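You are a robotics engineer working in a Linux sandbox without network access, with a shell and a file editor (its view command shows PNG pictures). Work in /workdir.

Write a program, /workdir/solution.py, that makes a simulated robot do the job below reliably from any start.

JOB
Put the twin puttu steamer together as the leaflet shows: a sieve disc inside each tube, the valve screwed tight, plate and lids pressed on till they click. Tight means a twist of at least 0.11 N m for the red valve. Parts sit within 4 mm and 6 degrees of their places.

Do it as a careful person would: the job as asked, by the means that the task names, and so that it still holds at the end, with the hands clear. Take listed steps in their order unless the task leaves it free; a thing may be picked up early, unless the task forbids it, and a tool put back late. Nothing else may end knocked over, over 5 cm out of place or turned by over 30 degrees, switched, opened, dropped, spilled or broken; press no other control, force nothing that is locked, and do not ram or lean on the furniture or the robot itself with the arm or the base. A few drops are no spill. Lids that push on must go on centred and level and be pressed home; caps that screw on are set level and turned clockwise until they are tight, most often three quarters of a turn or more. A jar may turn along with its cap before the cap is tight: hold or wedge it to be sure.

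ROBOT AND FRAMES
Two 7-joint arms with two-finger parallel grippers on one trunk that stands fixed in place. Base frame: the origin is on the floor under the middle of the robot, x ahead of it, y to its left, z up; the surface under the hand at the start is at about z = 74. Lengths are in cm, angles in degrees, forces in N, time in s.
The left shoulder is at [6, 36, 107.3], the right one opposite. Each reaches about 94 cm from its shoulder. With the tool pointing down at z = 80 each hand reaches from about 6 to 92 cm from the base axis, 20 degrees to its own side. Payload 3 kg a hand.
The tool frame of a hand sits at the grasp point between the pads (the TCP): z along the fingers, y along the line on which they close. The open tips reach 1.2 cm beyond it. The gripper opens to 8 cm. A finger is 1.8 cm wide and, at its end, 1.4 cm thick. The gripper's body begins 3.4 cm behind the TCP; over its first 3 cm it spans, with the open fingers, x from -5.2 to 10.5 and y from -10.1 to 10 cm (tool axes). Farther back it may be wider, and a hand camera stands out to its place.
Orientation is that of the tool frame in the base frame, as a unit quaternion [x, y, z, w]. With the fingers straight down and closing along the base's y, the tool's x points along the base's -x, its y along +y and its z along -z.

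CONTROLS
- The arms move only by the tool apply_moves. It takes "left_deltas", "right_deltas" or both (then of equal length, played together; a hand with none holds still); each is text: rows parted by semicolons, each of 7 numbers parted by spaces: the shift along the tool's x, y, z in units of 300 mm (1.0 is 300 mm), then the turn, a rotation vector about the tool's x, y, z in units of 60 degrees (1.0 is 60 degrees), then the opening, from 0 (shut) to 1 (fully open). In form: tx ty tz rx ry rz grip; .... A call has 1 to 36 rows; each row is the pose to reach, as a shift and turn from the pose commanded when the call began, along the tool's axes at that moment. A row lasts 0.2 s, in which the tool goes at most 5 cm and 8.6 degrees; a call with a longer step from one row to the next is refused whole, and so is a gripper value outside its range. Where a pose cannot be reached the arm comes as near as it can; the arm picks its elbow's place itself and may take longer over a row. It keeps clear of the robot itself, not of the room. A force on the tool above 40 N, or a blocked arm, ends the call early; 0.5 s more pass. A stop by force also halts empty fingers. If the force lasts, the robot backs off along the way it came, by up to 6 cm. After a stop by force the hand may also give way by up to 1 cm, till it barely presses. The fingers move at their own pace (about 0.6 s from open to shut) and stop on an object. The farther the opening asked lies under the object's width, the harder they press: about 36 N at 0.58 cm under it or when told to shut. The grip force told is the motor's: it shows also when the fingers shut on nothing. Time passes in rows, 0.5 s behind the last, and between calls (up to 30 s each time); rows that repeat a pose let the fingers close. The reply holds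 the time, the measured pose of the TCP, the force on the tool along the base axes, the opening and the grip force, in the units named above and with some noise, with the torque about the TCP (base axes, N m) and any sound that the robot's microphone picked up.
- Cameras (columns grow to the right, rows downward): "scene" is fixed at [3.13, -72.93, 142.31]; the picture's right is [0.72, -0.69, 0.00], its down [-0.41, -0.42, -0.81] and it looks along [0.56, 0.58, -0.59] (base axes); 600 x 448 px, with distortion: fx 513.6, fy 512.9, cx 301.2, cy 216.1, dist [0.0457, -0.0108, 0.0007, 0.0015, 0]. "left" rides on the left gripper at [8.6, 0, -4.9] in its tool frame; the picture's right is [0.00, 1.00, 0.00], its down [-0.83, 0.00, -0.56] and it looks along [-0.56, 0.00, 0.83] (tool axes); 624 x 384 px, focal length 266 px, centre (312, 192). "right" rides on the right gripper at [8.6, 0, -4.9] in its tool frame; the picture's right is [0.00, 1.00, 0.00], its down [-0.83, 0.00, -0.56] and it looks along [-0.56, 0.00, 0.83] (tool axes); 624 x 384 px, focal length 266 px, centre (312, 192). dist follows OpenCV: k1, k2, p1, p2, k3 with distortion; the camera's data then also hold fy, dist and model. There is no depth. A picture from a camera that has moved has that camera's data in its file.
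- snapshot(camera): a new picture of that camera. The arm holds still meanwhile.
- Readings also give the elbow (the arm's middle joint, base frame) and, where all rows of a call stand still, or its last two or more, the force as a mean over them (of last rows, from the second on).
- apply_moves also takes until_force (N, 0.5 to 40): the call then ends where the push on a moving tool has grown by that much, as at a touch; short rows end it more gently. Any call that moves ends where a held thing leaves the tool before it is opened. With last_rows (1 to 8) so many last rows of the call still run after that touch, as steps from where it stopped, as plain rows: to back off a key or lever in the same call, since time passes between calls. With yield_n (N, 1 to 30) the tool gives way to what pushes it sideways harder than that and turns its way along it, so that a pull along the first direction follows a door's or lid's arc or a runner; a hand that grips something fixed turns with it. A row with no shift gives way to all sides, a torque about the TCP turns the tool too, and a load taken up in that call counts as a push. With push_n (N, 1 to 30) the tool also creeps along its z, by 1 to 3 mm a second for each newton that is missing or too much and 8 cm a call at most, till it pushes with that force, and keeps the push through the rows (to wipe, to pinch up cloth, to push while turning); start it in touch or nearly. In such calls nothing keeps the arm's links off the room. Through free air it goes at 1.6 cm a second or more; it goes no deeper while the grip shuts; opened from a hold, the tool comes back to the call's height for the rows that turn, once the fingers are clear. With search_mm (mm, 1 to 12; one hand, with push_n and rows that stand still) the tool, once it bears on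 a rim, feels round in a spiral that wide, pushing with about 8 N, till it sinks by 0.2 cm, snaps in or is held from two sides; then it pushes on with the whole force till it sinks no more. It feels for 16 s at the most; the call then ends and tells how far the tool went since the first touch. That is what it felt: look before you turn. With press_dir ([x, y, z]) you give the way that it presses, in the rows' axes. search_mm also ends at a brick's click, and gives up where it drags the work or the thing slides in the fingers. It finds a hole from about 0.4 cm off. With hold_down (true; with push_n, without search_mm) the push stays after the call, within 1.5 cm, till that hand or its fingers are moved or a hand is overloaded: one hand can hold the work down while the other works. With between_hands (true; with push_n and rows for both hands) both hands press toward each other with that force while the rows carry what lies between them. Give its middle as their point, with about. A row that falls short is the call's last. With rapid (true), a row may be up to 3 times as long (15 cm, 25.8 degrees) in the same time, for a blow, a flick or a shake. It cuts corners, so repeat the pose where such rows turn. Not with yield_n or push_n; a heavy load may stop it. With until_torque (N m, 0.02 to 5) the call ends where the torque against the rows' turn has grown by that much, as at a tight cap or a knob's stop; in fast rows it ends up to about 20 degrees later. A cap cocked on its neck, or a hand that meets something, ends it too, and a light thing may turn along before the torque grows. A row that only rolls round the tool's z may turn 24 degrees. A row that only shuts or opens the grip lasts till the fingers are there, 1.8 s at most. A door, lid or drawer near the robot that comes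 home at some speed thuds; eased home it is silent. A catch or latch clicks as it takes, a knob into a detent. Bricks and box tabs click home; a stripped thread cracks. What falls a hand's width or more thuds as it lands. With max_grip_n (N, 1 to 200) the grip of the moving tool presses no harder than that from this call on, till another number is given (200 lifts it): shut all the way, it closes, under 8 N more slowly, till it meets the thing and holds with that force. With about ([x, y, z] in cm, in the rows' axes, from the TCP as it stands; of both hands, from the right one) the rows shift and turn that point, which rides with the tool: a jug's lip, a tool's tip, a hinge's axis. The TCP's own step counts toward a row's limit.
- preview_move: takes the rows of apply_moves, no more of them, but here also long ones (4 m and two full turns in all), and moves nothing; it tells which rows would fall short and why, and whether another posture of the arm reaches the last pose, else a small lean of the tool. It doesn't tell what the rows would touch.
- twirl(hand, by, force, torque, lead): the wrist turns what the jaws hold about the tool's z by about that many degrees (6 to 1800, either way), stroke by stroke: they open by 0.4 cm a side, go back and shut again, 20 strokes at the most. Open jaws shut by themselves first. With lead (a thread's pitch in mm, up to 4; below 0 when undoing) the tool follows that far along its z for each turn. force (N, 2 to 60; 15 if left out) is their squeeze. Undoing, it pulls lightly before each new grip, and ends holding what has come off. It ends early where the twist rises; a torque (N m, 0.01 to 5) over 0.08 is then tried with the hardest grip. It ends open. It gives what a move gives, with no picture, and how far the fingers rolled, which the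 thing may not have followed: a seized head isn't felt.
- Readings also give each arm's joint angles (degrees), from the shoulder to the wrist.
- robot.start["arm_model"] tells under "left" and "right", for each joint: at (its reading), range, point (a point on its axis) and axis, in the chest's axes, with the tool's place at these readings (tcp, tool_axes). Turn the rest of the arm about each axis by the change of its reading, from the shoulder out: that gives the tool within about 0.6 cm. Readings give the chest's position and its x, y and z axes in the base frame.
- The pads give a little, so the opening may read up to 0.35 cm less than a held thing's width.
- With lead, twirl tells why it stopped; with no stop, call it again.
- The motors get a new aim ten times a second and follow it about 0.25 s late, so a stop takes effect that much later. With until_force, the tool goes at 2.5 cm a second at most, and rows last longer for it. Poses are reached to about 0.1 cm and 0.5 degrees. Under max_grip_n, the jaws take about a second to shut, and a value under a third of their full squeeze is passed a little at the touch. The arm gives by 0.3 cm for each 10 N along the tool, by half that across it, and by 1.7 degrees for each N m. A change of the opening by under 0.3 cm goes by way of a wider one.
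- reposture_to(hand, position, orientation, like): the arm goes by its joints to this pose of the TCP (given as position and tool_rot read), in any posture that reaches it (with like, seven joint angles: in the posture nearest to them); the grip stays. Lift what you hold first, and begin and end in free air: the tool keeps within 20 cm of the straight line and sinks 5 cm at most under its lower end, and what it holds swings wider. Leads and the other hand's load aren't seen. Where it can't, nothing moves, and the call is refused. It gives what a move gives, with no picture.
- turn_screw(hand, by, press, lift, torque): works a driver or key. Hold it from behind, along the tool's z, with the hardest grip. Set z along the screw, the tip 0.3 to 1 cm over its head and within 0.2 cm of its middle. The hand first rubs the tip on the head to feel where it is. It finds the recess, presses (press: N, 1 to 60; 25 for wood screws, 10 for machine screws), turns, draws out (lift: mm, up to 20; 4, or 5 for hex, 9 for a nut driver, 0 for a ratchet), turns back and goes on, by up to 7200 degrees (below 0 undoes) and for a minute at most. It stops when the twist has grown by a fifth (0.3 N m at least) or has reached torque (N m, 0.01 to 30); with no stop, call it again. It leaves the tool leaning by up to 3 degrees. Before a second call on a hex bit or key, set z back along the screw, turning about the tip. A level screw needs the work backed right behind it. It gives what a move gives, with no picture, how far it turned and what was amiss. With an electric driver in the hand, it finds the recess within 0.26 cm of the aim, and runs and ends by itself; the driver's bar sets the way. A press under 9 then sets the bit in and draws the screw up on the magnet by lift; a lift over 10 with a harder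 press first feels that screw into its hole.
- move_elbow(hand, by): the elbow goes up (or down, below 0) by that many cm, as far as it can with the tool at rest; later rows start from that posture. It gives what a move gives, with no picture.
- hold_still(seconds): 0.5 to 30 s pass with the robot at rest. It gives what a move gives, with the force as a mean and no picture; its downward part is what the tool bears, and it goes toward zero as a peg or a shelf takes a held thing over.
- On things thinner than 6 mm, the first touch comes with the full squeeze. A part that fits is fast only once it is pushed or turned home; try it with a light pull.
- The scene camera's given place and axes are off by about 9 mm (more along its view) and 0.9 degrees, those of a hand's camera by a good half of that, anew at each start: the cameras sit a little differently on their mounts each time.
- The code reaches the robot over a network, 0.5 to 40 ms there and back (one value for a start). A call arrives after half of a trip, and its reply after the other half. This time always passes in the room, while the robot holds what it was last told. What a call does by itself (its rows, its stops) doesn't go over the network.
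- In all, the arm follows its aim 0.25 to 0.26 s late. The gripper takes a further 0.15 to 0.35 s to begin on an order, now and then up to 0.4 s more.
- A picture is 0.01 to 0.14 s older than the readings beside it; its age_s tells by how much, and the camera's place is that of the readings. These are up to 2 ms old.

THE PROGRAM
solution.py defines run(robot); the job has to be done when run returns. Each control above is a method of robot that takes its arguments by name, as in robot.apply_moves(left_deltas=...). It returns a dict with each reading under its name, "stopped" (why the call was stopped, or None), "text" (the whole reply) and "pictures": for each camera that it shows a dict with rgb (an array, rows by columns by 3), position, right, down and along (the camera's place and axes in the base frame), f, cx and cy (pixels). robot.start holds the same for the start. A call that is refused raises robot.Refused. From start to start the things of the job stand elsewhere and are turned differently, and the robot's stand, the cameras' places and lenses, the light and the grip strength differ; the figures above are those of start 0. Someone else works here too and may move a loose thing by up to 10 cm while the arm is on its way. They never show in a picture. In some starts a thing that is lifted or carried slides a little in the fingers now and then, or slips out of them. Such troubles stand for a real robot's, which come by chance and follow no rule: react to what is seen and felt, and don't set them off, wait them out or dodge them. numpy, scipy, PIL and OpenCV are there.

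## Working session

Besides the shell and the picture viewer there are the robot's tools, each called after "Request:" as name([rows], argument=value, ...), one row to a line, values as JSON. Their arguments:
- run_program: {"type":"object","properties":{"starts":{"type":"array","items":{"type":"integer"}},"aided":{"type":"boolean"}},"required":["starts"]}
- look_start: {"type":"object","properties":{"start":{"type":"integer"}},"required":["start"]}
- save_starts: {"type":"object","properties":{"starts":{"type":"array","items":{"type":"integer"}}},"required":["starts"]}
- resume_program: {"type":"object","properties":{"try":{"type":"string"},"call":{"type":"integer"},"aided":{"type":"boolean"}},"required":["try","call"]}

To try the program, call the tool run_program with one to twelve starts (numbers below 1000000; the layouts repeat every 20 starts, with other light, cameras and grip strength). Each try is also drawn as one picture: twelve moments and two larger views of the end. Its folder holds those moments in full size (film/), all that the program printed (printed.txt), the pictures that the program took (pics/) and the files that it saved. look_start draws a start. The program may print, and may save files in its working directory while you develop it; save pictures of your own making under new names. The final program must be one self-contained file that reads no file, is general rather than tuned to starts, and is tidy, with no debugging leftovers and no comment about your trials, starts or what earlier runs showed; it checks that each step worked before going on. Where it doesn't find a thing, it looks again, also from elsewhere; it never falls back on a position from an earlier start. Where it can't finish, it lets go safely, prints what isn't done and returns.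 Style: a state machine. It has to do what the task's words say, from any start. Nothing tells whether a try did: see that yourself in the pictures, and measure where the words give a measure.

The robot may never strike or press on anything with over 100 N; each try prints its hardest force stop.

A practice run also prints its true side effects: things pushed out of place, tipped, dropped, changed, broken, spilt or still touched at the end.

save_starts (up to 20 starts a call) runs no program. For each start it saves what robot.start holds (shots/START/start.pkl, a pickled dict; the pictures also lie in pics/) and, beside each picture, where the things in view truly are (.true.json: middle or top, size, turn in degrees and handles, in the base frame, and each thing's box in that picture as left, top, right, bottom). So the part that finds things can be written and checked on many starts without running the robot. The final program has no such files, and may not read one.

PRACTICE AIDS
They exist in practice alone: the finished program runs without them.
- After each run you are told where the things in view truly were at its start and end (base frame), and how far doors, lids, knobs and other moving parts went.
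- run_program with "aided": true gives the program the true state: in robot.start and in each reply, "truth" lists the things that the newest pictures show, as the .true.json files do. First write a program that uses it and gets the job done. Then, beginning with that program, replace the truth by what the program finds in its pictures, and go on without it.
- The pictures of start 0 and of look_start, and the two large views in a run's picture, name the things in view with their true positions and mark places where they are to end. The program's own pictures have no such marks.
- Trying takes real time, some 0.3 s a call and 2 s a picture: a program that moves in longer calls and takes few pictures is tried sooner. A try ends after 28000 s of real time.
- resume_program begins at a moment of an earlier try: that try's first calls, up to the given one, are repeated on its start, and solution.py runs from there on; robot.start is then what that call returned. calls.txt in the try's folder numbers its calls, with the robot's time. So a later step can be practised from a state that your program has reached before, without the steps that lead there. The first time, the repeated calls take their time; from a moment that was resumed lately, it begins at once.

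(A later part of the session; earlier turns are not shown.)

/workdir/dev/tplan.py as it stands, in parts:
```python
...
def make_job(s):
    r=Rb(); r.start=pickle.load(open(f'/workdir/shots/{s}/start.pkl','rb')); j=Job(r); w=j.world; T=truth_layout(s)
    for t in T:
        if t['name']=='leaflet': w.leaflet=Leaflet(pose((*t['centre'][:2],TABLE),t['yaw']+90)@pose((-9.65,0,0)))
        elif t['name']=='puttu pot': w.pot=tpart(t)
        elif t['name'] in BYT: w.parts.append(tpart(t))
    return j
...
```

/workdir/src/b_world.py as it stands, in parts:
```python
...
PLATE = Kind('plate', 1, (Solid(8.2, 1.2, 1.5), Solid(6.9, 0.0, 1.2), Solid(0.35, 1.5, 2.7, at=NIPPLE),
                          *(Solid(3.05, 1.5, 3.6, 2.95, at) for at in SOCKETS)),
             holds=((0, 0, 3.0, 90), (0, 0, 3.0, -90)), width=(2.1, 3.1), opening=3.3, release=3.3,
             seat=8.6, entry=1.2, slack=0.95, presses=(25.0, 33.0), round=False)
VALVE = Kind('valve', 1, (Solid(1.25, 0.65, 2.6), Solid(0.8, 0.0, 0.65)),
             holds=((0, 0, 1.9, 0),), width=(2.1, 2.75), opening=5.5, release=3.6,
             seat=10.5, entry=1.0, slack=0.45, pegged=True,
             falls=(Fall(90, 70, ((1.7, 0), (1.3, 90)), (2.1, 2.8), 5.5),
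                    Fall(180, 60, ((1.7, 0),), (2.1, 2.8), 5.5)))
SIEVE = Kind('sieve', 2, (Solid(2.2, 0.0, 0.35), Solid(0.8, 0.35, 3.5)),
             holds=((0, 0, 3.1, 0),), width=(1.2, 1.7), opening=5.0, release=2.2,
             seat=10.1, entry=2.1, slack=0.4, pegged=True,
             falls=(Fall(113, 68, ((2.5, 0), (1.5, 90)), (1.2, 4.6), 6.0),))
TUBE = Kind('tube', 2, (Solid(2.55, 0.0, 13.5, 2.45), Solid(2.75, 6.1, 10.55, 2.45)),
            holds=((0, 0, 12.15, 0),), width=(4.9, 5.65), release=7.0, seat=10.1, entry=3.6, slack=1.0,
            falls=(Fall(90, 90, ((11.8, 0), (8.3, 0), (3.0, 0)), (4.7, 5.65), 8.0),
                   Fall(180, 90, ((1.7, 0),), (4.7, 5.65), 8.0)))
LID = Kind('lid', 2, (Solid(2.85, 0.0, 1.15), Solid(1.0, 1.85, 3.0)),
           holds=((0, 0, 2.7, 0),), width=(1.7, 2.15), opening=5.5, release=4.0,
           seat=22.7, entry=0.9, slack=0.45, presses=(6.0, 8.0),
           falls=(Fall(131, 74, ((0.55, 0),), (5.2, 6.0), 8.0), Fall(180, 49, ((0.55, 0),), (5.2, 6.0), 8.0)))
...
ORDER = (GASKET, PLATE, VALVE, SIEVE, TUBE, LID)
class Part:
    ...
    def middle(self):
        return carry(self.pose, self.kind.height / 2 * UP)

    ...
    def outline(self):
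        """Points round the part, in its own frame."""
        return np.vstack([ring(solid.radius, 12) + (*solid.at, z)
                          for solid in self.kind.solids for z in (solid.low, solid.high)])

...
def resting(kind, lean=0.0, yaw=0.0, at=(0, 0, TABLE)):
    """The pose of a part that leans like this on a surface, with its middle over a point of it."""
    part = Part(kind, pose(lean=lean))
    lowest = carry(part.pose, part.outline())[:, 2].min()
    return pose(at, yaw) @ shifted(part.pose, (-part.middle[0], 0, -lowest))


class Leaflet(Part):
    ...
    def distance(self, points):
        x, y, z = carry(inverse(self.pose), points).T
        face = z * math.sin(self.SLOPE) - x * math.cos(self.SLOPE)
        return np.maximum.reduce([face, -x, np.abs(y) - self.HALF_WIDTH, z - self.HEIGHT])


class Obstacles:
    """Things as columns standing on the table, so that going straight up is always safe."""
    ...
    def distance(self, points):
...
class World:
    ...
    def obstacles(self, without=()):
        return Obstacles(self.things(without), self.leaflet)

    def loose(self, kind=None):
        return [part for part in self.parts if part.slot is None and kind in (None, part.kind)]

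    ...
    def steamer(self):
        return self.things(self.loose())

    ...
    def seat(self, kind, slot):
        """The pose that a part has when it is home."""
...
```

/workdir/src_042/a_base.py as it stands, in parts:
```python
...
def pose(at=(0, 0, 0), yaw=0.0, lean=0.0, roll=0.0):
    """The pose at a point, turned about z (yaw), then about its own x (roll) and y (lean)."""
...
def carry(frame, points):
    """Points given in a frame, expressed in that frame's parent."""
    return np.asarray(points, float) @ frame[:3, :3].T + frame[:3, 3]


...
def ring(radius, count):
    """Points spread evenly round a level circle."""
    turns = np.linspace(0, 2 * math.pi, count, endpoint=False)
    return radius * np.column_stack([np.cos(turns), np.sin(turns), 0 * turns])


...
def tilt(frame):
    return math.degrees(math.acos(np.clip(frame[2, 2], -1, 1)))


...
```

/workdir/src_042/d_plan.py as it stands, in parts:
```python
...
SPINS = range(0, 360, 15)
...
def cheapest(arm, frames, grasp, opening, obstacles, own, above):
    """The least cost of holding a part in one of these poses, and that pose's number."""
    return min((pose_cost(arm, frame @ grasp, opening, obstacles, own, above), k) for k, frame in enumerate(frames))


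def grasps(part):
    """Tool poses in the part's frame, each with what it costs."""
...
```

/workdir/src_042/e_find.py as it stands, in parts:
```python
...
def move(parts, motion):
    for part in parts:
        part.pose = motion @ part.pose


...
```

```bash
cd /workdir && cp src_042/* src/ && cp sol_042.py solution.py && cat dev/tplan.py && ls dev && grep -v "true held" runs/044_start135/out.txt | cut -c1-170 | sed -n '/^\[40[0-9] /,/^\[543/p' | grep -v "lid 0\|tube 0" | head -80
```

```text
import sys,pickle,glob,json,time
exec(open('/workdir/dev/vis.py').read()); exec(open('/workdir/src/f_job.py').read())
class Rb: pass
def truth_layout(s):
    T=[]
    for f in sorted(glob.glob(f'/workdir/shots/{s}/pics/*.true.json'))[::-1]:
        for t in json.load(open(f))['things']:
            if not any(u['name']==t['name'] and np.linalg.norm(np.subtract(u['centre'],t['centre']))<2 for u in T): T.append(t)
    for f in glob.glob(f'/workdir/runs/01[468]_start*/log.pkl'):
        if int(f.split('start')[1].split('/')[0])%20!=s: continue
        for l in pickle.load(open(f,'rb'))[:16]:
            for t in l.get('truth') or l.get('r',{}).get('truth') or []:
                if not any(u['name']==t['name'] and np.linalg.norm(np.subtract(u['centre'],t['centre']))<2 for u in T): T.append(t)
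    return T
def make_job(s):
    r=Rb(); r.start=pickle.load(open(f'/workdir/shots/{s}/start.pkl','rb')); j=Job(r); w=j.world; T=truth_layout(s)
    for t in T:
        if t['name']=='leaflet': w.leaflet=Leaflet(pose((*t['centre'][:2],TABLE),t['yaw']+90)@pose((-9.65,0,0)))
        elif t['name']=='puttu pot': w.pot=tpart(t)
        elif t['name'] in BYT: w.parts.append(tpart(t))
    return j
def simulate(j,verbose=False):
    o=[]; w=j.world
    for k in range(24):
        t1=time.time()
        j.link.clicks=sum(bool(p.kind.presses) for p in w.steamer())
        try:
            st=j.choose().__name__
            if st=='choose_hands': st=j.choose_hands().__name__
        except Mishap as m: o.append('FAIL %s'%m); break
        p=j.plan
        if st=='inspect': break
        if st=='wedge_pot':
            p=j.tightening; f=w.pot.pose@p.wedge; j.tight=True; o.append('H:%s lean%.0f c%.1f'%(p.holder.name[0],angles(f@DOWN)[1],p.cost)); continue
        p.part.pose=p.pick; a=j.pick_pose(); b=j.target()@p.grasp
        o.append('%s%s:%s %.0f c%.1f%s'%('ASIDE ' if p.slot is None else '',p.part.kind.name[0],p.arm.name[0],angles(a@DOWN)[1],p.cost,' (%.0fs)'%(time.time()-t1) if time.time()-t1>4 else ''))
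        if verbose: print(o[-1],np.round(p.part.middle,1),np.round(angles(a@DOWN)),np.round(b[:3,3],1),np.round(angles(b@DOWN)),'tilt',round(tilt(j.target())))
        p.part.pose=j.target(); p.part.slot=p.slot; p.part.perched=False
        if p.slot is None and p.part.kind is LID and 10<tilt(p.part.pose)<60: p.part.pose=resting(LID,0,0,(*p.part.middle[:2],TABLE))
    return o
if __name__=='__main__':
  for s in map(int,sys.argv[1:]):
    j=make_job(s); t0=time.time(); n=len(j.world.parts); o=simulate(j)
    print(s,n,bool(j.world.leaflet),'%.1fs'%(time.time()-t0),' | '.join(o),flush=True)
aid.py
cal014.pkl
calls.py
caltrue.pkl
data.py
e1.py
e10.py
e11.py
e2.py
e3.py
e4.py
e5.py
e6.py
e7.py
e8.py
e9.py
ed.py
exp.sh
lib0.py
mont.py
rep.py
slips.py
sum.sh
t1.py
t10.py
t11.py
t12.py
t13.py
t14.py
t15.py
t16.py
t17.py
t18.py
t19.py
t2.py
t20.py
t21.py
t22.py
t23.py
t24.py
t25.py
t26.py
t3.py
t30.py
t31.py
t32.py
t33.py
t34.py
t35.py
t36.py
t37.py
t38.py
t39.py
t4.py
t40.py
t41.py
t5.py
t50.py
t51.py
t52.py
t6.py
t7.py
t8.py
t9.py
tidy.py
tplan.py
tplan2.py
trace.py
vis.py
widths.py
x1.py
x_askew.py
x_drop.py
x_model.py
x_t.py
x_unscrew.py
x_wedge.py
[401 896s]    locate ['sieve'] 1 score 0.77 [-0.01 -0.01 -0.  ] turn 0.0 
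[405 902s]    locate ['sieve'] 1 score 0.67 [ 0.04  0.03 -0.  ] turn 0.0 
[406 906s] stopped stopped in row 17 (left hand): the held thing left the tool; the commanded pose is now the measured one
[406 906s] bring: the sieve slipped out of the fingers
[419 927s]    locate ['pot', 'gasket'] 4 score 0.72 [-0.04 -0.04  0.  ] turn 0.5 
[419 927s]    locate ['plate'] 1 score 0.79 [-0.01  0.    0.05] turn 0.5 
[419 927s]     sieve 0.78 [74.2 25.7 75.8] tilt 0  False
[419 927s]     sieve 0.75 [55.1 39.4 75.7] tilt 0  False
[419 927s]     sieve 0.43 [ 55.2 -22.8  75.8] tilt 0  True
[419 927s]     sieve 0.36 [ 55.8 -23.   75.8] tilt 0  True
[425 945s]     sieve 0.79 [74.2 25.8 75.8] tilt 0  False
[429 954s]     sieve 0.76 [55.1 39.4 75.8] tilt 0  False
[429 954s] == sieve left 1 cost 0.1 [-0.  0.  0.] [-37.  -0.  -0.]
[431 958s]    locate ['sieve'] 1 score 0.76 [-0.02  0.03  0.  ] turn 0.0 
[433 960s]    locate ['sieve'] 1 score 0.76 [-0.03  0.01 -0.  ] turn 0.0 
[438 966s]    locate ['sieve'] 1 score 0.67 [ 0.03  0.07 -0.  ] turn 0.0 
[440 973s]    hold sieve was 0.20
[440 973s]    locate ['pot', 'gasket'] 4 score 0.73 [ 0.01  0.03 -0.  ] turn 0.0 
[440 973s]    locate ['plate'] 1 score 0.75 [ 0.02 -0.02 -0.03] turn 0.1 
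[442 975s]    hold sieve was 0.35
[442 975s]       SLID score 0.61 [-0.06 -0.02  0.53] [ 0.2 -1.   0. ]
[444 976s]    hold sieve was 0.51
[444 976s]    locate ['pot', 'gasket'] 4 score 0.73 [-0.    0.01  0.  ] turn 0.0 
[444 976s]    locate ['plate'] 1 score 0.73 [ 0.01 -0.    0.02] turn 0.0 
[446 983s]    seat sieve off [-0.01 -0.03  0.02] [-0.2, -0.4, -0.1]
[449 987s]    locate ['sieve'] 1 score 0.62 [-0.01  0.03 -0.02] turn 0.2 
[449 987s]    home sieve True [-0.01  0.03 -0.02] tilt 0.2
[449 987s]    locate ['sieve'] 1 score 0.62 [-0.02  0.04 -0.  ] turn 0.0 
[449 987s] == sieve left 0 cost 0.4 [-15.   0.   0.] [-67.  -0.  -0.]
[451 991s]    locate ['sieve'] 1 score 0.78 [-0.01  0.01  0.  ] turn 0.0 
[453 993s]    locate ['sieve'] 1 score 0.77 [-0.01 -0.   -0.  ] turn 0.0 
[457 998s]    locate ['sieve'] 1 score 0.67 [ 0.05  0.12 -0.  ] turn 0.0 
[458 1001s] stopped stopped in row 10 (left hand): the held thing left the tool; the commanded pose is now the measured one
[458 1001s] bring: the sieve slipped out of the fingers
[471 1022s]    locate ['pot', 'gasket'] 5 score 0.72 [-0.03 -0.03  0.  ] turn 0.0 
[471 1022s]    locate ['plate'] 1 score 0.79 [-0.01  0.    0.04] turn 0.0 
[471 1022s]     sieve 0.78 [74.1 25.3 75.8] tilt 0  False
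[471 1022s]     sieve 0.42 [ 55.2 -22.9  75.8] tilt 0  True
[476 1037s]     sieve 0.78 [74.  25.3 75.8] tilt 0  False
[476 1037s] == sieve left 0 cost 0.7 [-30.   0.   0.] [-97.  -0.   0.]
[478 1041s]    locate ['sieve'] 1 score 0.78 [ 0.03 -0.    0.  ] turn 0.0 
[480 1043s]    locate ['sieve'] 1 score 0.77 [-0.03  0.01 -0.  ] turn 0.0 
[484 1048s]    locate ['sieve'] 1 score 0.66 [ 0.06  0.07 -0.  ] turn 0.0 
[485 1051s] stopped stopped in row 13 (left hand): the held thing left the tool; the commanded pose is now the measured one
[485 1051s] bring: the sieve slipped out of the fingers
[498 1072s]    locate ['pot', 'gasket'] 5 score 0.74 [ 0.01  0.01 -0.  ] turn 0.1 
[498 1072s]    locate ['plate'] 1 score 0.80 [ 0.    0.   -0.01] turn 0.2 
[498 1072s]     sieve 0.79 [72.9 22.6 75.8] tilt 0  False
[498 1072s]     sieve 0.41 [ 55.2 -22.9  75.8] tilt 0  True
[503 1088s]     sieve 0.77 [72.9 22.7 75.8] tilt 0  False
[503 1088s] == sieve left 0 cost 0.7 [-15.   0.   0.] [38.  0. -0.]
[505 1092s]    locate ['sieve'] 1 score 0.78 [ 0.02 -0.02 -0.  ] turn 0.0 
[507 1094s]    locate ['sieve'] 1 score 0.78 [-0.04  0.01 -0.  ] turn 0.0 
[511 1099s]    locate ['sieve'] 1 score 0.67 [ 0.  0. -0.] turn 0.0 
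[512 1103s] heard thud
[512 1103s] stopped stopped in row 17 (left hand): the held thing left the tool; the commanded pose is now the measured one
[512 1103s] bring: the sieve slipped out of the fingers
[525 1124s]    locate ['pot', 'gasket'] 5 score 0.72 [0. 0. 0.] turn 0.2 
[525 1124s]    locate ['plate'] 1 score 0.78 [-0.    0.    0.01] turn 0.1 
[525 1124s]     sieve 0.78 [71.8 -2.8 75.8] tilt 0  False
[525 1124s]     sieve 0.40 [ 55.2 -22.9  75.8] tilt 0  True
[530 1140s]     sieve 0.77 [71.8 -2.8 75.8] tilt 0  False
[530 1140s] choose: found no way to do the next step
[543 1165s]    locate ['pot', 'gasket'] 5 score 0.73 [-0.   -0.01 -0.  ] turn 0.0 
```

View /workdir/runs/044_start135/film.png

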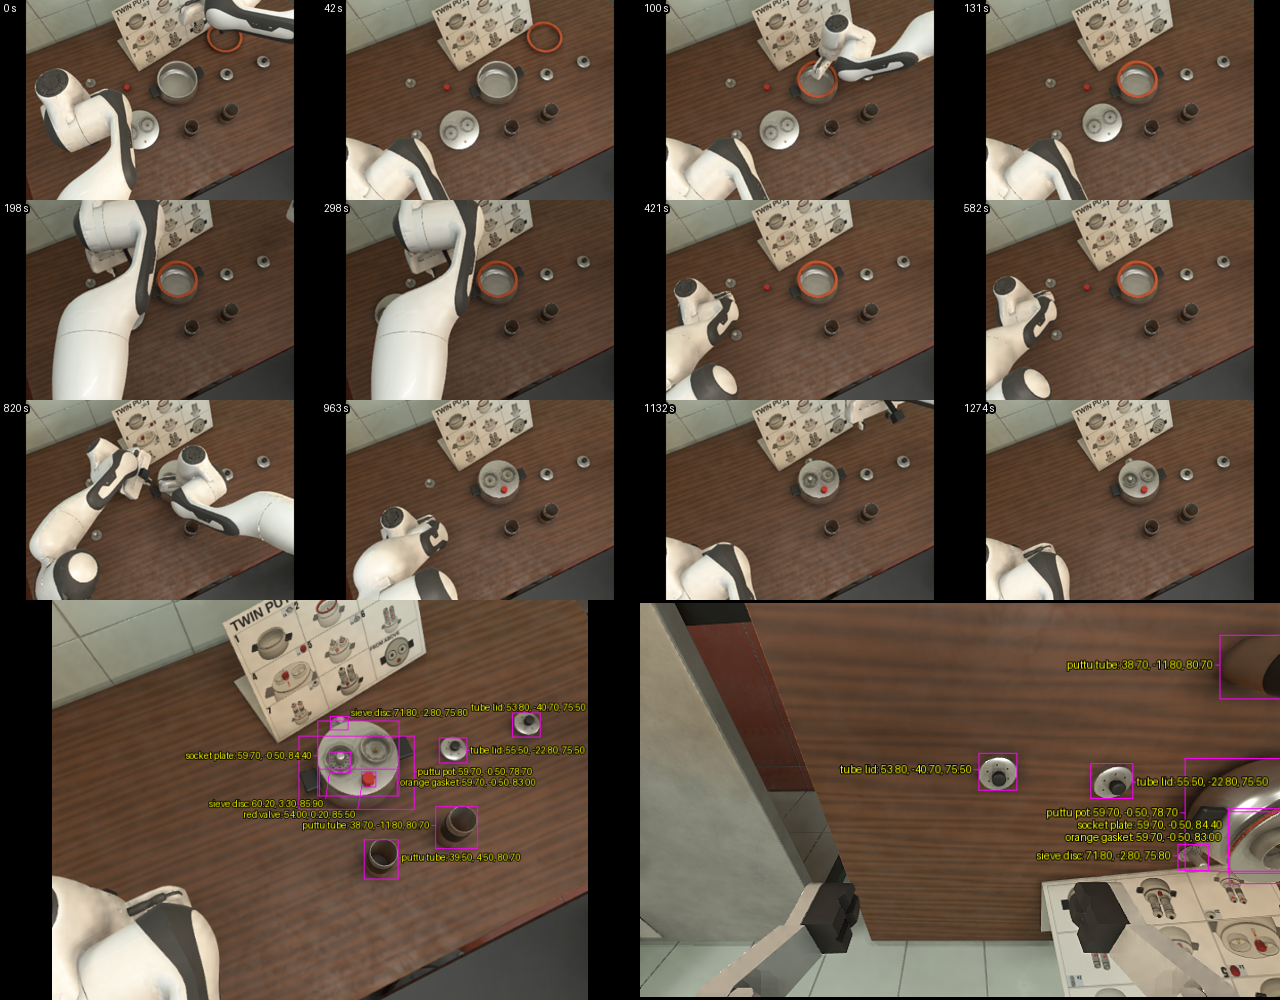

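```bash
cd /workdir && for r in $(ls runs | cut -c1-3 | sort -u | awk '$1>=18'); do n=$(ls -d runs/${r}_* | wc -l); s=$(cat runs/${r}_*/out.txt runs/${r}_*/printed.txt 2>/dev/null | grep -c "slipped out"); f=$(grep -l "found no way" runs/${r}_*/out.txt runs/${r}_*/printed.txt 2>/dev/null | cut -d/ -f2 | tr '\n' ' '); nd=$(grep -l "Not done" runs/${r}_*/out.txt runs/${r}_*/printed.txt 2>/dev/null | cut -d/ -f2 | tr '\n' ' '); echo "$r tries $n slips $s noway: $f notdone: $nd"; done; cat dev/tplan2.py; cat dev/x_drop.py; cat dev/exp.sh; nproc
```

```text
018 tries 10 slips 7 noway:  notdone: 
019 tries 4 slips 1 noway:  notdone: 
020 tries 1 slips 0 noway:  notdone: 
021 tries 1 slips 0 noway:  notdone: 
022 tries 1 slips 0 noway:  notdone: 
023 tries 1 slips 0 noway:  notdone: 
024 tries 4 slips 0 noway:  notdone: 024_start60 024_start68 024_start72 024_start74 
025 tries 6 slips 4 noway: 025_start67 025_start73  notdone: 025_start62 025_start71 
026 tries 8 slips 3 noway: 026_start77  notdone: 026_start85 
027 tries 6 slips 0 noway:  notdone: 027_start103 
028 tries 1 slips 0 noway:  notdone: 
029 tries 6 slips 0 noway:  notdone: 029_start86 029_start87 029_start88 029_start89 029_start90 029_start91 
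030 tries 8 slips 7 noway:  notdone: 030_start218 
031 tries 6 slips 2 noway:  notdone: 
032 tries 6 slips 2 noway:  notdone: 
033 tries 1 slips 0 noway:  notdone: 
034 tries 3 slips 0 noway: 034_start222  notdone: 034_start220 034_start221 034_start222 
035 tries 1 slips 0 noway:  notdone: 
036 tries 4 slips 0 noway:  notdone: 036_start220 036_start221 036_start222 036_start223 
037 tries 1 slips 0 noway:  notdone: 
038 tries 6 slips 2 noway:  notdone: 
039 tries 8 slips 2 noway:  notdone: 
040 tries 6 slips 2 noway:  notdone: 
041 tries 1 slips 0 noway:  notdone: 
042 tries 8 slips 2 noway:  notdone: 
043 tries 8 slips 4 noway:  notdone: 
044 tries 4 slips 5 noway: 044_start135  notdone: 044_start135 044_start77 
import sys,pickle,glob,json,time
exec(''.join(open('/workdir/src/'+f).read() for f in ['a_base.py','b_world.py','c_motion.py','d_plan.py','e_truth.py','f_job.py']))
class Rb: pass
r=Rb(); r.start=pickle.load(open(f'/workdir/shots/0/start.pkl','rb')); j=Job(r)
for a in j.arms:
  for lean in (-31,-45,-59):
    f=pose((57.9,-3.6,74),-4)@pose((-11.2,0,6),0,lean)@DOWN
    p=a.posture(f); print(a.name,lean,np.round(p[:3]),np.round(p.links[[0,-1]]).tolist(),strain(a,f,12),np.round(a.posture(raised(f,12))[:3]))
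_Job = Job
class Job(_Job):
    """dev: drop some parts first"""
    todo = None; STOP = False
    def choose(self):
        if self.todo is None:
            self.rng = np.random.default_rng(int(abs(self.link.robot.start['pictures']['scene']['position'][0] * 1000)))
            self.drops = [DROPS[i] for i in sorted(self.rng.choice(4, 2, replace=False, p=(.35, .2, .35, .1)))]; self.todo = [p for k in self.drops for p in self.world.loose(k)[:1]]; self.dropping = True
        while self.todo:
            part = self.todo.pop(0)
            part = next((p for p in self.world.loose(part.kind) if not p.fall), None)
            self.plan = part and plan_transfer(self.world, self.arms, part, [Target(None, [part.pose @ pose(yaw=s) for s in SPINS])])
            if self.plan: return self.approach
        if self.dropping:
            self.dropping = False; self.doubtful |= set(self.drops); self.withdraw()
            if self.STOP:
                self.sweep(SURVEYS[0]); T = []
                self.sweep(SURVEYS[1])
                for p in self.world.loose():
                    if p.kind in DROPS:
                        self.circle(self.nearer_arm(p.middle), p.middle, CLOSE_LOOKS)
                return None
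            return self.survey
        return _Job.choose(self)
    def set_down(self):
        if not self.dropping: return _Job.set_down(self)
        arm, part = self.plan.arm, self.plan.part
        spots = [s for s in free_spots(self.world, part) if 35 > s[1] * arm.side > -5 and 48 < s[0] < 70]; spot = spots[0] if spots else part.middle
        for lean in (self.rng.uniform(70, 85), 70, 60):
            ways = [pose((*spot[:2], TABLE + (16 if part.kind is TUBE else 13)), yaw, s * lean) @ DOWN for yaw in range(-90, 91, 15) for s in (1, -1)]
            f = min(ways, key=lambda f: strain(arm, f))
            if strain(arm, f) < 8: break
        up = max(f[2, 3], arm.clear_height(f, self.world.obstacles([part])))
        self.go(arm, at_height(f, up)); print('DROP', part.kind.name, np.round(arm.pose[:3, 3]), np.round(angles(f @ DOWN)))
        at = arm.held().middle; arm.load = None; arm.grip(8); arm.glide(raised(arm.pose, 8))
        part.pose = pose((*at[:2], TABLE)); self.park(arm)
        return self.choose
DROPS = (TUBE, LID, SIEVE, VALVE)
#!/bin/sh
# dev/exp.sh body.py : sources + a body that redefines run, + dev wrapper
cd /workdir; ./mk.sh src/a_base.py src/b_world.py src/c_motion.py src/d_plan.py src/e_edges.py src/e_find.py src/f_job.py $1 src/z_dev.py; python3 -c "import solution"
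2
```

```bash
cd /workdir && cat src/e_find.py
```

```text
# ------------------------------------------------------------------ finding things

SEEN = 0.45      # the least score of a thing that is there
FAINT = 0.27     # the same for one that is expected, but is partly hidden or is seen against bright metal
LOST = 0.2       # a held thing that scores less is not in the fingers as it was taken

Sighting = namedtuple('Sighting', 'score part')


def area(x_range, y_range, step):
    return np.array([(x, y, TABLE) for x in np.arange(*x_range, step) for y in np.arange(*y_range, step)])


def score(views, parts, others=(), coarse=0.12):
    return scores(views, parts, np.zeros((1, 3)), others, coarse)[0]


def sighting(views, part, others):
    """A part with its score, which counts for less where no picture holds most of the part."""
    shown = [view.shows(view.samples(part).points) for view in views]
    share = max(some.sum() / max(len(some), 1) for some in shown)
    return Sighting(score(views, [part], others) * min(share / 0.6, 1), part)


def scan(views, kind, frame, spots, others, coarse):
    """The score of a part whose pose is this frame, shifted to each of the spots."""
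    found = np.zeros(len(spots))
    cells = np.floor(spots / (12, 12, 1)) @ (1, 1e3, 1e6)
    for cell in np.unique(cells):
        middle = spots[cells == cell].mean(axis=0)
        found[cells == cell] = scores(views, [Part(kind, shifted(frame, middle))], spots[cells == cell] - middle,
                                      others, coarse)
    return found


def peaks(spots, values, count, spacing):
    """The numbers of the best spots that lie some way apart."""
    values, chosen = values.copy(), []
    while len(chosen) < count and values.max(initial=0) > 0:
        chosen.append(values.argmax())
        values[np.linalg.norm(spots - spots[chosen[-1]], axis=1) < spacing] = 0
    return chosen


def body(parts, freedom=None):
    """These parts as one body, free to move along and about the base's axes through the first of them."""
    first = parts[0]
    usual = ANYHOW if first.perched else SLIDES if first.kind.round and not first.fall else TURNS
    return Body(parts, pose(first.middle), freedom or usual)


def move(parts, motion):
    for part in parts:
        part.pose = motion @ part.pose


def turn_to_match(views, parts, turns, others=()):
    """Turn the parts together about the first one's axis by the best of these angles."""
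    axes = pose(parts[0].middle)
    motions = [axes @ pose(yaw=turn) @ inverse(axes) for turn in turns]
    move(parts, max(motions, key=lambda motion: score(
        views, [Part(part.kind, motion @ part.pose) for part in parts], others, 0.6)))


def slide_to_match(views, parts, reach, others=()):
    """Shift the parts together to where they show best.  Returns how well that is."""
    shifts = grid(reach, reach / 5)
    seen = scores(views, parts, shifts, others, reach / 2.5)
    move(parts, pose(shifts[seen.argmax()]))
    return seen.max()


def locate(views, parts, others, reach=0.7, freedom=None, least=SEEN):
    """Fit parts near where they are thought to be.  Returns whether they show; if not, they stay put."""
    before, top, motion = parts[0].pose, least - 0.12, None
    for slide in (False, True):
        if slide:
            slide_to_match(views, parts, reach, others)
        fit(views, [body(parts, freedom)], others)
        seen = score(views, parts, others)
        print('   locate', [part.kind.name for part in parts][:2], len(parts), 'score %.2f' % seen, np.round(parts[0].pose[:3, 3] - before[:3, 3], 2), 'turn %.1f' % gap(before, parts[0].pose)[1], 'SLID' * slide) if seen > top + .12 or not slide else 0  # DEV
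        if seen > top + 0.12:
            top, motion = seen, parts[0].pose @ inverse(before)
        move(parts, before @ inverse(parts[0].pose))
    if motion is not None:
        move(parts, motion)
    return motion is not None


def sightings(views, kind, frames, spots, count, others=(), coarse=1.2):
    """The likeliest places among the spots for a thing of this kind that rests in one of these ways."""
    values = np.array([scan(views, kind, frame, spots, others, coarse) for frame in frames])
    found = []
    for k in peaks(spots, values.max(axis=0), count, 2.5):
        ways = [Part(kind, shifted(frame, spots[k])) for frame in frames]
        ways.sort(key=lambda way: -slide_to_match(views, [way], 0.7, others))
        for part in ways[:4]:
            if kind in (POT, PLATE):
                fit(views, [body([part], SLIDES)], others, windows=(4, 3))
                turn_to_match(views, [part], np.arange(0, 180 if kind is POT else 360, 6), others)
            fit(views, [body([part])], others)
        found.append(clearest(sighting(views, part, others) for part in ways[:4]))
    return found


def strays(views, kind, spots, count, others, coarse=1.2):
    """As sightings, but for a part that may stand or lie in any way, and may rest on another thing."""
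    ways = [[np.eye(4)]] + [[resting(kind, fall.lean, yaw, (0, 0, 0)) for yaw in (SPINS if fall.lean < 180 else (0,))]
                            for fall in kind.falls]
    found = [seen for frames in ways for seen in sightings(views, kind, frames, spots, count, others, coarse)]
    for _, part in list(found):
        perched = Part(kind, part.pose)
        perched.perched = True
        fit(views, [body([perched])], others, windows=(12, 9, 7, 5, 4, 3, 2, 1.5, 1.0))
        found.append(Sighting(sighting(views, perched, others).score - 0.08, perched))
    return found


def clearest(found):
    return max(found, key=lambda seen: seen.score, default=None)


def best(found):
    """The part that was seen best, if it was seen at all."""
    top = clearest(found)
    return top.part if top and top.score >= SEEN else None


class Eyes:
    """Takes pictures with the hands' cameras and keeps the world in step with them."""
    WORK_AREA = (24, 96), (-66, 64)

    def __init__(self, link, world, arms):
        self.link, self.world = link, world
        self.cameras = {arm.name: Camera(link.readings['pictures'][arm.name], arm.pose) for arm in arms}

    def look(self, arm):
        picture = self.link.call('snapshot', camera=arm.name)['pictures'][arm.name]
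        return View(picture, self.cameras[arm.name], arm.width)

    def spot_pot(self, views):
        """Find the pot roughly, view by view, since the cameras may not agree yet."""
        spots, found = area(*self.WORK_AREA, 1.0), []
        for view in views:
            well_shown = view.inside(view.pixels(spots + POT.height * UP), 30)
            found += sightings([view], POT, [np.eye(4)], spots[well_shown], 2, coarse=2.0)
        self.world.pot = best(found)

    def calibrate(self, views, close_views):
        """Work out how the cameras sit on the hands from the pot seen from many sides."""
        pot, cameras = self.world.pot, list(self.cameras.values())
        for camera in cameras:
            camera.error = np.eye(4)
        fit(views + close_views, [body([pot], SLIDES)], cameras=cameras, windows=(20, 15, 11, 8, 6, 4, 3))
        turn_to_match(close_views, [pot], np.arange(0, 180, 4))
        fit(views + close_views, [body([pot])], cameras=cameras, windows=(3, 2, 1.5, 1.5))
        print('   calibrated', np.round([score([view], [pot]) for view in close_views], 2), *[np.round(np.r_[c.error[:3, 3], turn_vector(c.error)], 2) for c in cameras])  # DEV
        return all(score([view], [pot]) >= SEEN for view in close_views)

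    def find_leaflet(self, views):
        frames = [pose(yaw=yaw) for yaw in range(-12, 13, 4)]
        found = best(sightings(views, LEAFLET, frames, area((66, 98), (-28, 28), 1.0), 4, coarse=2.5))
        self.world.leaflet = found and Leaflet(found.pose)

    def find_steamer(self, views):
        """Fit the steamer, which may have been moved or have a wide part lying on it.  Returns whether it shows."""
        steamer, kind = self.world.steamer(), self.world.next_kind()
        cover = kind in (GASKET, PLATE) and best(strays(views, kind, self.steamer_spots(kind, 0.7), 1, ()))
        if self.fit_steamer(views, [cover] if cover else []) or cover:
            return True
        slide_to_match(views, steamer, 11.0)
        slide_to_match(views, steamer, 2.5)
        turn_to_match(views, steamer, np.arange(-90, 90, 3))
        return self.fit_steamer(views)

    def fit_steamer(self, views, others=(), least=SEEN):
        """Fit the steamer as a whole, then more finely by its plate.  Returns whether it shows."""
        steamer, plate = self.world.steamer(), self.world.fitted(PLATE)
        others = [*steamer, *others]
        seen = locate(views, steamer, others, least=least)
        if seen and plate:
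            before = plate.pose
            locate(views, [plate], others, freedom=(0.3, 0.3, 0.1, 0, 0, 2))
            move([part for part in steamer if part is not plate], plate.pose @ inverse(before))
        return seen

    def find_handles(self, views):
        """The pot may have turned under the plate."""
        fit(views, [body([self.world.pot], (0, 0, 0, 0, 0, 3))], self.world.steamer(), windows=(6, 4, 3, 2, 1.5))

    def table_spots(self, step):
        spots, leaflet = area(*self.WORK_AREA, step), self.world.leaflet
        spots = spots[Obstacles(self.world.steamer()).distance(spots) > -0.5]
        return spots[leaflet.distance(spots) > 1.2] if leaflet else spots

    def steamer_spots(self, kind, step):
        """Where a loose part may rest on the plate or at one of its seats."""
        world, spots = self.world, [np.zeros((0, 3))]
        if world.fitted(PLATE):
            spots.append(carry(world.fitted(PLATE).pose, grid(7.5, step) + (SIEVE.seat - PLATE.seat) * UP))
        if kind is world.next_kind():
            near = grid(max(1.5, kind.radius / 2), step)
            spots += [carry(world.seat(kind, slot), near) for slot in world.open_slots(kind)]
        return np.vstack(spots)

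    def unexplained(self, views, spots):
        """Those spots on the table at which the pictures show neither its colour nor a known thing."""
        points, votes = spots + 1.2 * UP, np.zeros(len(spots))
        for view in views:
            shown = view.shows(points)
            rays = points - view.pose[:3, 3]
            for thing in self.world.things():
                shown &= ~view.hidden(points - 1.2 * rays / rays[:, 2:], thing, 0.4)
            if shown.any():
                columns, rows = view.pixels(points[shown]).round().astype(int).T
                redness = view.image(1.2)[1][rows, columns, 1]
                votes[shown] += np.where(np.abs(redness - np.median(redness)) > 0.12, 1, -2)
        return spots[votes > 0]

    def adopt(self, found):
        """Note the parts that were seen best, as far as they are missing.  Returns whether none is now."""
        world = self.world
        for seen, part in sorted(found, key=lambda seen: -seen.score):
            taken = any(np.linalg.norm(part.middle - other.middle) < 2.0 for other in world.parts if other.kind is part.kind
                        or other.slot is None)
            print('   ', part.kind.name, '%.2f' % seen, np.round(part.middle, 1), 'tilt %.0f' % tilt(part.pose), 'perched' * part.perched, taken) if seen > .36 else 0  # DEV
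            if seen >= SEEN and world.missing(part.kind) and not taken:
                slots = world.open_slots(part.kind) if part.kind is world.next_kind() else []
                part.slot = next((slot for slot in slots if world.sits(part, slot)), None)
                part.perched = part.slot is None and (part.perched or part.middle[2] > TABLE + 8)
                world.parts.append(part)
        return not any(world.missing(kind) for kind in ORDER)

    def find_loose(self, views):
        """Search the table for all parts that are not fitted.  Returns whether none is missing."""
        world = self.world
        world.parts = world.steamer()[1:]
        spots = self.table_spots(0.7)
        return self.adopt([seen for kind in ORDER if world.missing(kind) for seen in sightings(
            views, kind, [np.eye(4)], spots, world.missing(kind) + 4, world.steamer())])

    def find_strays(self, views, kind):
        spots = np.vstack([self.unexplained(views, self.table_spots(0.7)), self.steamer_spots(kind, 0.7)])
        self.adopt(strays(views, kind, spots, 5, self.world.things()))

    def examine(self, views, part):
        """Make out from close by how a part stands or lies."""
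        self.world.parts.remove(part)
        spots = np.vstack([self.table_spots(0.4), self.steamer_spots(part.kind, 0.4)])
        spots = spots[np.hypot(*(spots - part.middle)[:, :2].T) < 3.5]
        found = strays(views, part.kind, spots, 2, self.world.things(), 0.7)
        self.adopt([clearest(found)] if found else [])

    def find(self, view, part, least=SEEN):
        """Fit a loose part that a hand is reaching for."""
        if not locate([view], [part], self.world.things(), 1.0, least=least):
            raise Mishap(f'the {part.kind.name} is no longer where it was')

    def check_hold(self, view, arm):
        """Fit the held part, which may have slid in the fingers.  Returns whether it has, by much."""
        tool, hold, before = arm.pose, arm.hold, arm.held()
        top = score([view], [before])
        least = SEEN if top >= LOST else FAINT
        suspect = top < 0.48 or gap(arm.taken @ hold, arm.load.pose)[0] > 0.5
        print('   hold', arm.load.kind.name, 'was %.2f' % top)  # DEV
        axes, sinks = pose(tool[:3, 3], angles(tool)[0]), np.outer(np.arange(-0.6, 3, 0.12), -UP)
        for sunk, swing in itertools.product((False, True), (0, -8, 8, -16, 16)) if suspect else [(False, 0)]:
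            part = Part(arm.load.kind, tool @ pose(lean=swing) @ hold)
            for _ in range(1 + sunk):
                if sunk:
                    part.pose = shifted(part.pose, sinks[scores([view], [part], sinks, coarse=0.2).argmax()])
                fit([view], [Body([part], axes, IN_HAND)], windows=(6, 4, 3, 2, 1.5, 1.0))
            seen, doubt = score([view], [part]), 0.01 * gap(before.pose, part.pose)[1]
            if seen >= least and seen - doubt > top + 0.04:
                top, arm.hold = seen - doubt, inverse(tool) @ part.pose
                print('      SLID score %.2f' % seen, np.round(arm.hold[:3, 3] - hold[:3, 3], 2), np.round(turn_vector(arm.hold @ inverse(hold)), 1))  # DEV
        if score([view], [arm.held()]) < LOST or gap(arm.taken @ arm.hold, arm.load.pose)[1] > 15:
            raise Mishap(f'the {arm.load.kind.name} has swung in the fingers')
        distance, angle = gap(hold, arm.hold)
        return distance > 0.25 or angle > 2.0

    def track(self, view, arm):
        """Fit the steamer next to what the arm holds."""
        if not self.fit_steamer([view], [arm.held()] if arm.load else [], FAINT):
            raise Mishap('the steamer is no longer where it was')

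    def refit(self, view, arm, part):
        """Fit one part of the steamer by itself."""
        others = self.world.steamer() + ([arm.held()] if arm.load else [])
        if not locate([view], [part], others, 0.5, least=FAINT):
            raise Mishap(f'the {part.kind.name} does not show in its place')

    def is_home(self, views, part):
        """Whether a part shows in its seat; if so, note just where it is."""
        trial, others = Part(part.kind, part.pose), self.world.things([part, *self.world.loose()])
        seen = locate(views, [trial], others, 0.5, (1, 1, 0.5, 4, 4, 0 if part.kind.round else 10), FAINT)
        print('   home', part.kind.name, seen, np.round(trial.pose[:3, 3] - self.world.seat(part.kind, part.slot)[:3, 3], 2), 'tilt %.1f' % tilt(trial.pose))  # DEV
        return seen and self.world.sits(trial, part.slot) and locate(views, [part], others, 0.5, least=FAINT)
```

```bash
cd /workdir && cat > dev/t53.py <<'E'
import sys
argv=sys.argv; sys.argv=argv[:1]
exec(open('/workdir/dev/tplan.py').read())
def build(s,kind,rng):
    j=make_job(s); w=j.world
    for k in ORDER:
        if k is kind: break
        for n,p in enumerate(w.loose(k)):
            sl=n if k is not PLATE else int(rng.integers(2)); p.pose=w.seat(k,sl); p.slot=sl
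    return j
def pickable(w,arms,part):
    around,own=w.obstacles(w.loose()),Obstacles([] if part.fall else [part])
    spins=SPINS if part.kind.round and not 45<tilt(part.pose)<160 else (0,)
    picks=[part.pose@pose(yaw=s) for s in spins]
    return any(cheapest(a,picks,g,(part.fall or part.kind).opening,around,own,14.0)[0]<math.inf for g,c in grasps(part) for a in arms)
def dropped(w,kind,rng):
    part=w.loose(kind)[0]
    while 1:
        lean=rng.choice([0,kind.falls[0].lean]); r=rng.uniform(10,19); a=rng.uniform(0,6.283)
        at=w.pot.pose[:3,3]+r*np.array([np.cos(a),np.sin(a),0]); part.pose=resting(kind,lean,rng.uniform(0,360),at)
        o=carry(part.pose,part.outline())
        if np.hypot(*(o-w.pot.pose[:3,3])[:,:2].T).min()>9 and (not w.leaflet or w.leaflet.distance(o).min()>0): return part,r,lean
if __name__=='__main__':
  rng=np.random.default_rng(int(argv[2]))
  for kind in (VALVE,SIEVE,TUBE,LID):
    n=bad=fixed=0; t0=time.time(); L=[]
    for rep in range(int(argv[1])):
        s=int(rng.integers(20)); j=build(s,kind,rng); w=j.world
        if not w.loose(kind): continue
        part,r,lean=dropped(w,kind,rng); n+=1
        if pickable(w,j.arms,part): continue
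        bad+=1; ok=0
        for sh in sorted(ring(4.0,12),key=lambda v:v@(part.middle-w.pot.middle))[:5]:
            move(w.steamer(),pose(sh)); ok=pickable(w,j.arms,part); move(w.steamer(),pose(-sh))
            if ok: break
        fixed+=ok; L.append((round(r),int(lean),round(float(w.leaflet.distance(part.middle[None])[0])) if w.leaflet else None,int(ok)))
    print(kind.name,n,'dead',bad,'fixed',fixed,'%.0fs'%(time.time()-t0),sorted(L,key=lambda l:l[3]),flush=True)
E
timeout 550 python3 dev/t53.py 60 0
```

```text
valve 60 dead 23 fixed 16 13s [(12, 90, 6, 0), (16, 90, 2, 0), (12, 0, 5, 0), (13, 90, 2, 0), (11, 90, 5, 0), (17, 90, 2, 0), (14, 0, 2, 0), (11, 0, 42, 1), (13, 90, None, 1), (14, 90, 16, 1), (11, 90, 10, 1), (11, 90, 20, 1), (11, 90, None, 1), (11, 90, 20, 1), (12, 0, 34, 1), (11, 0, None, 1), (12, 90, 25, 1), (11, 90, 36, 1), (11, 0, 32, 1), (16, 0, 3, 1), (13, 90, 19, 1), (13, 90, 16, 1), (11, 0, 46, 1)]
sieve 60 dead 15 fixed 12 9s [(12, 0, 5, 0), (12, 113, 5, 0), (12, 113, 3, 0), (14, 113, 44, 1), (12, 0, 8, 1), (12, 113, 29, 1), (16, 0, 4, 1), (12, 113, 17, 1), (12, 113, 27, 1), (12, 113, 29, 1), (14, 113, 12, 1), (11, 113, 25, 1), (12, 113, 26, 1), (13, 113, 31, 1), (12, 113, 20, 1)]
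tube 60 dead 9 fixed 8 7s [(14, 90, 30, 0), (12, 90, 19, 1), (14, 90, 7, 1), (13, 90, 12, 1), (14, 90, 30, 1), (15, 90, 27, 1), (15, 90, 25, 1), (16, 90, 23, 1), (16, 90, 28, 1)]
lid 60 dead 19 fixed 14 9s [(14, 131, 49, 0), (16, 131, 2, 0), (17, 131, 4, 0), (13, 131, None, 0), (13, 131, 6, 0), (16, 131, 18, 1), (15, 131, 27, 1), (14, 131, 21, 1), (17, 131, 22, 1), (17, 131, 15, 1), (11, 131, 36, 1), (13, 0, 29, 1), (13, 131, 21, 1), (19, 131, 12, 1), (12, 0, 6, 1), (16, 131, 25, 1), (14, 131, 20, 1), (13, 131, 28, 1), (12, 0, None, 1)]
```

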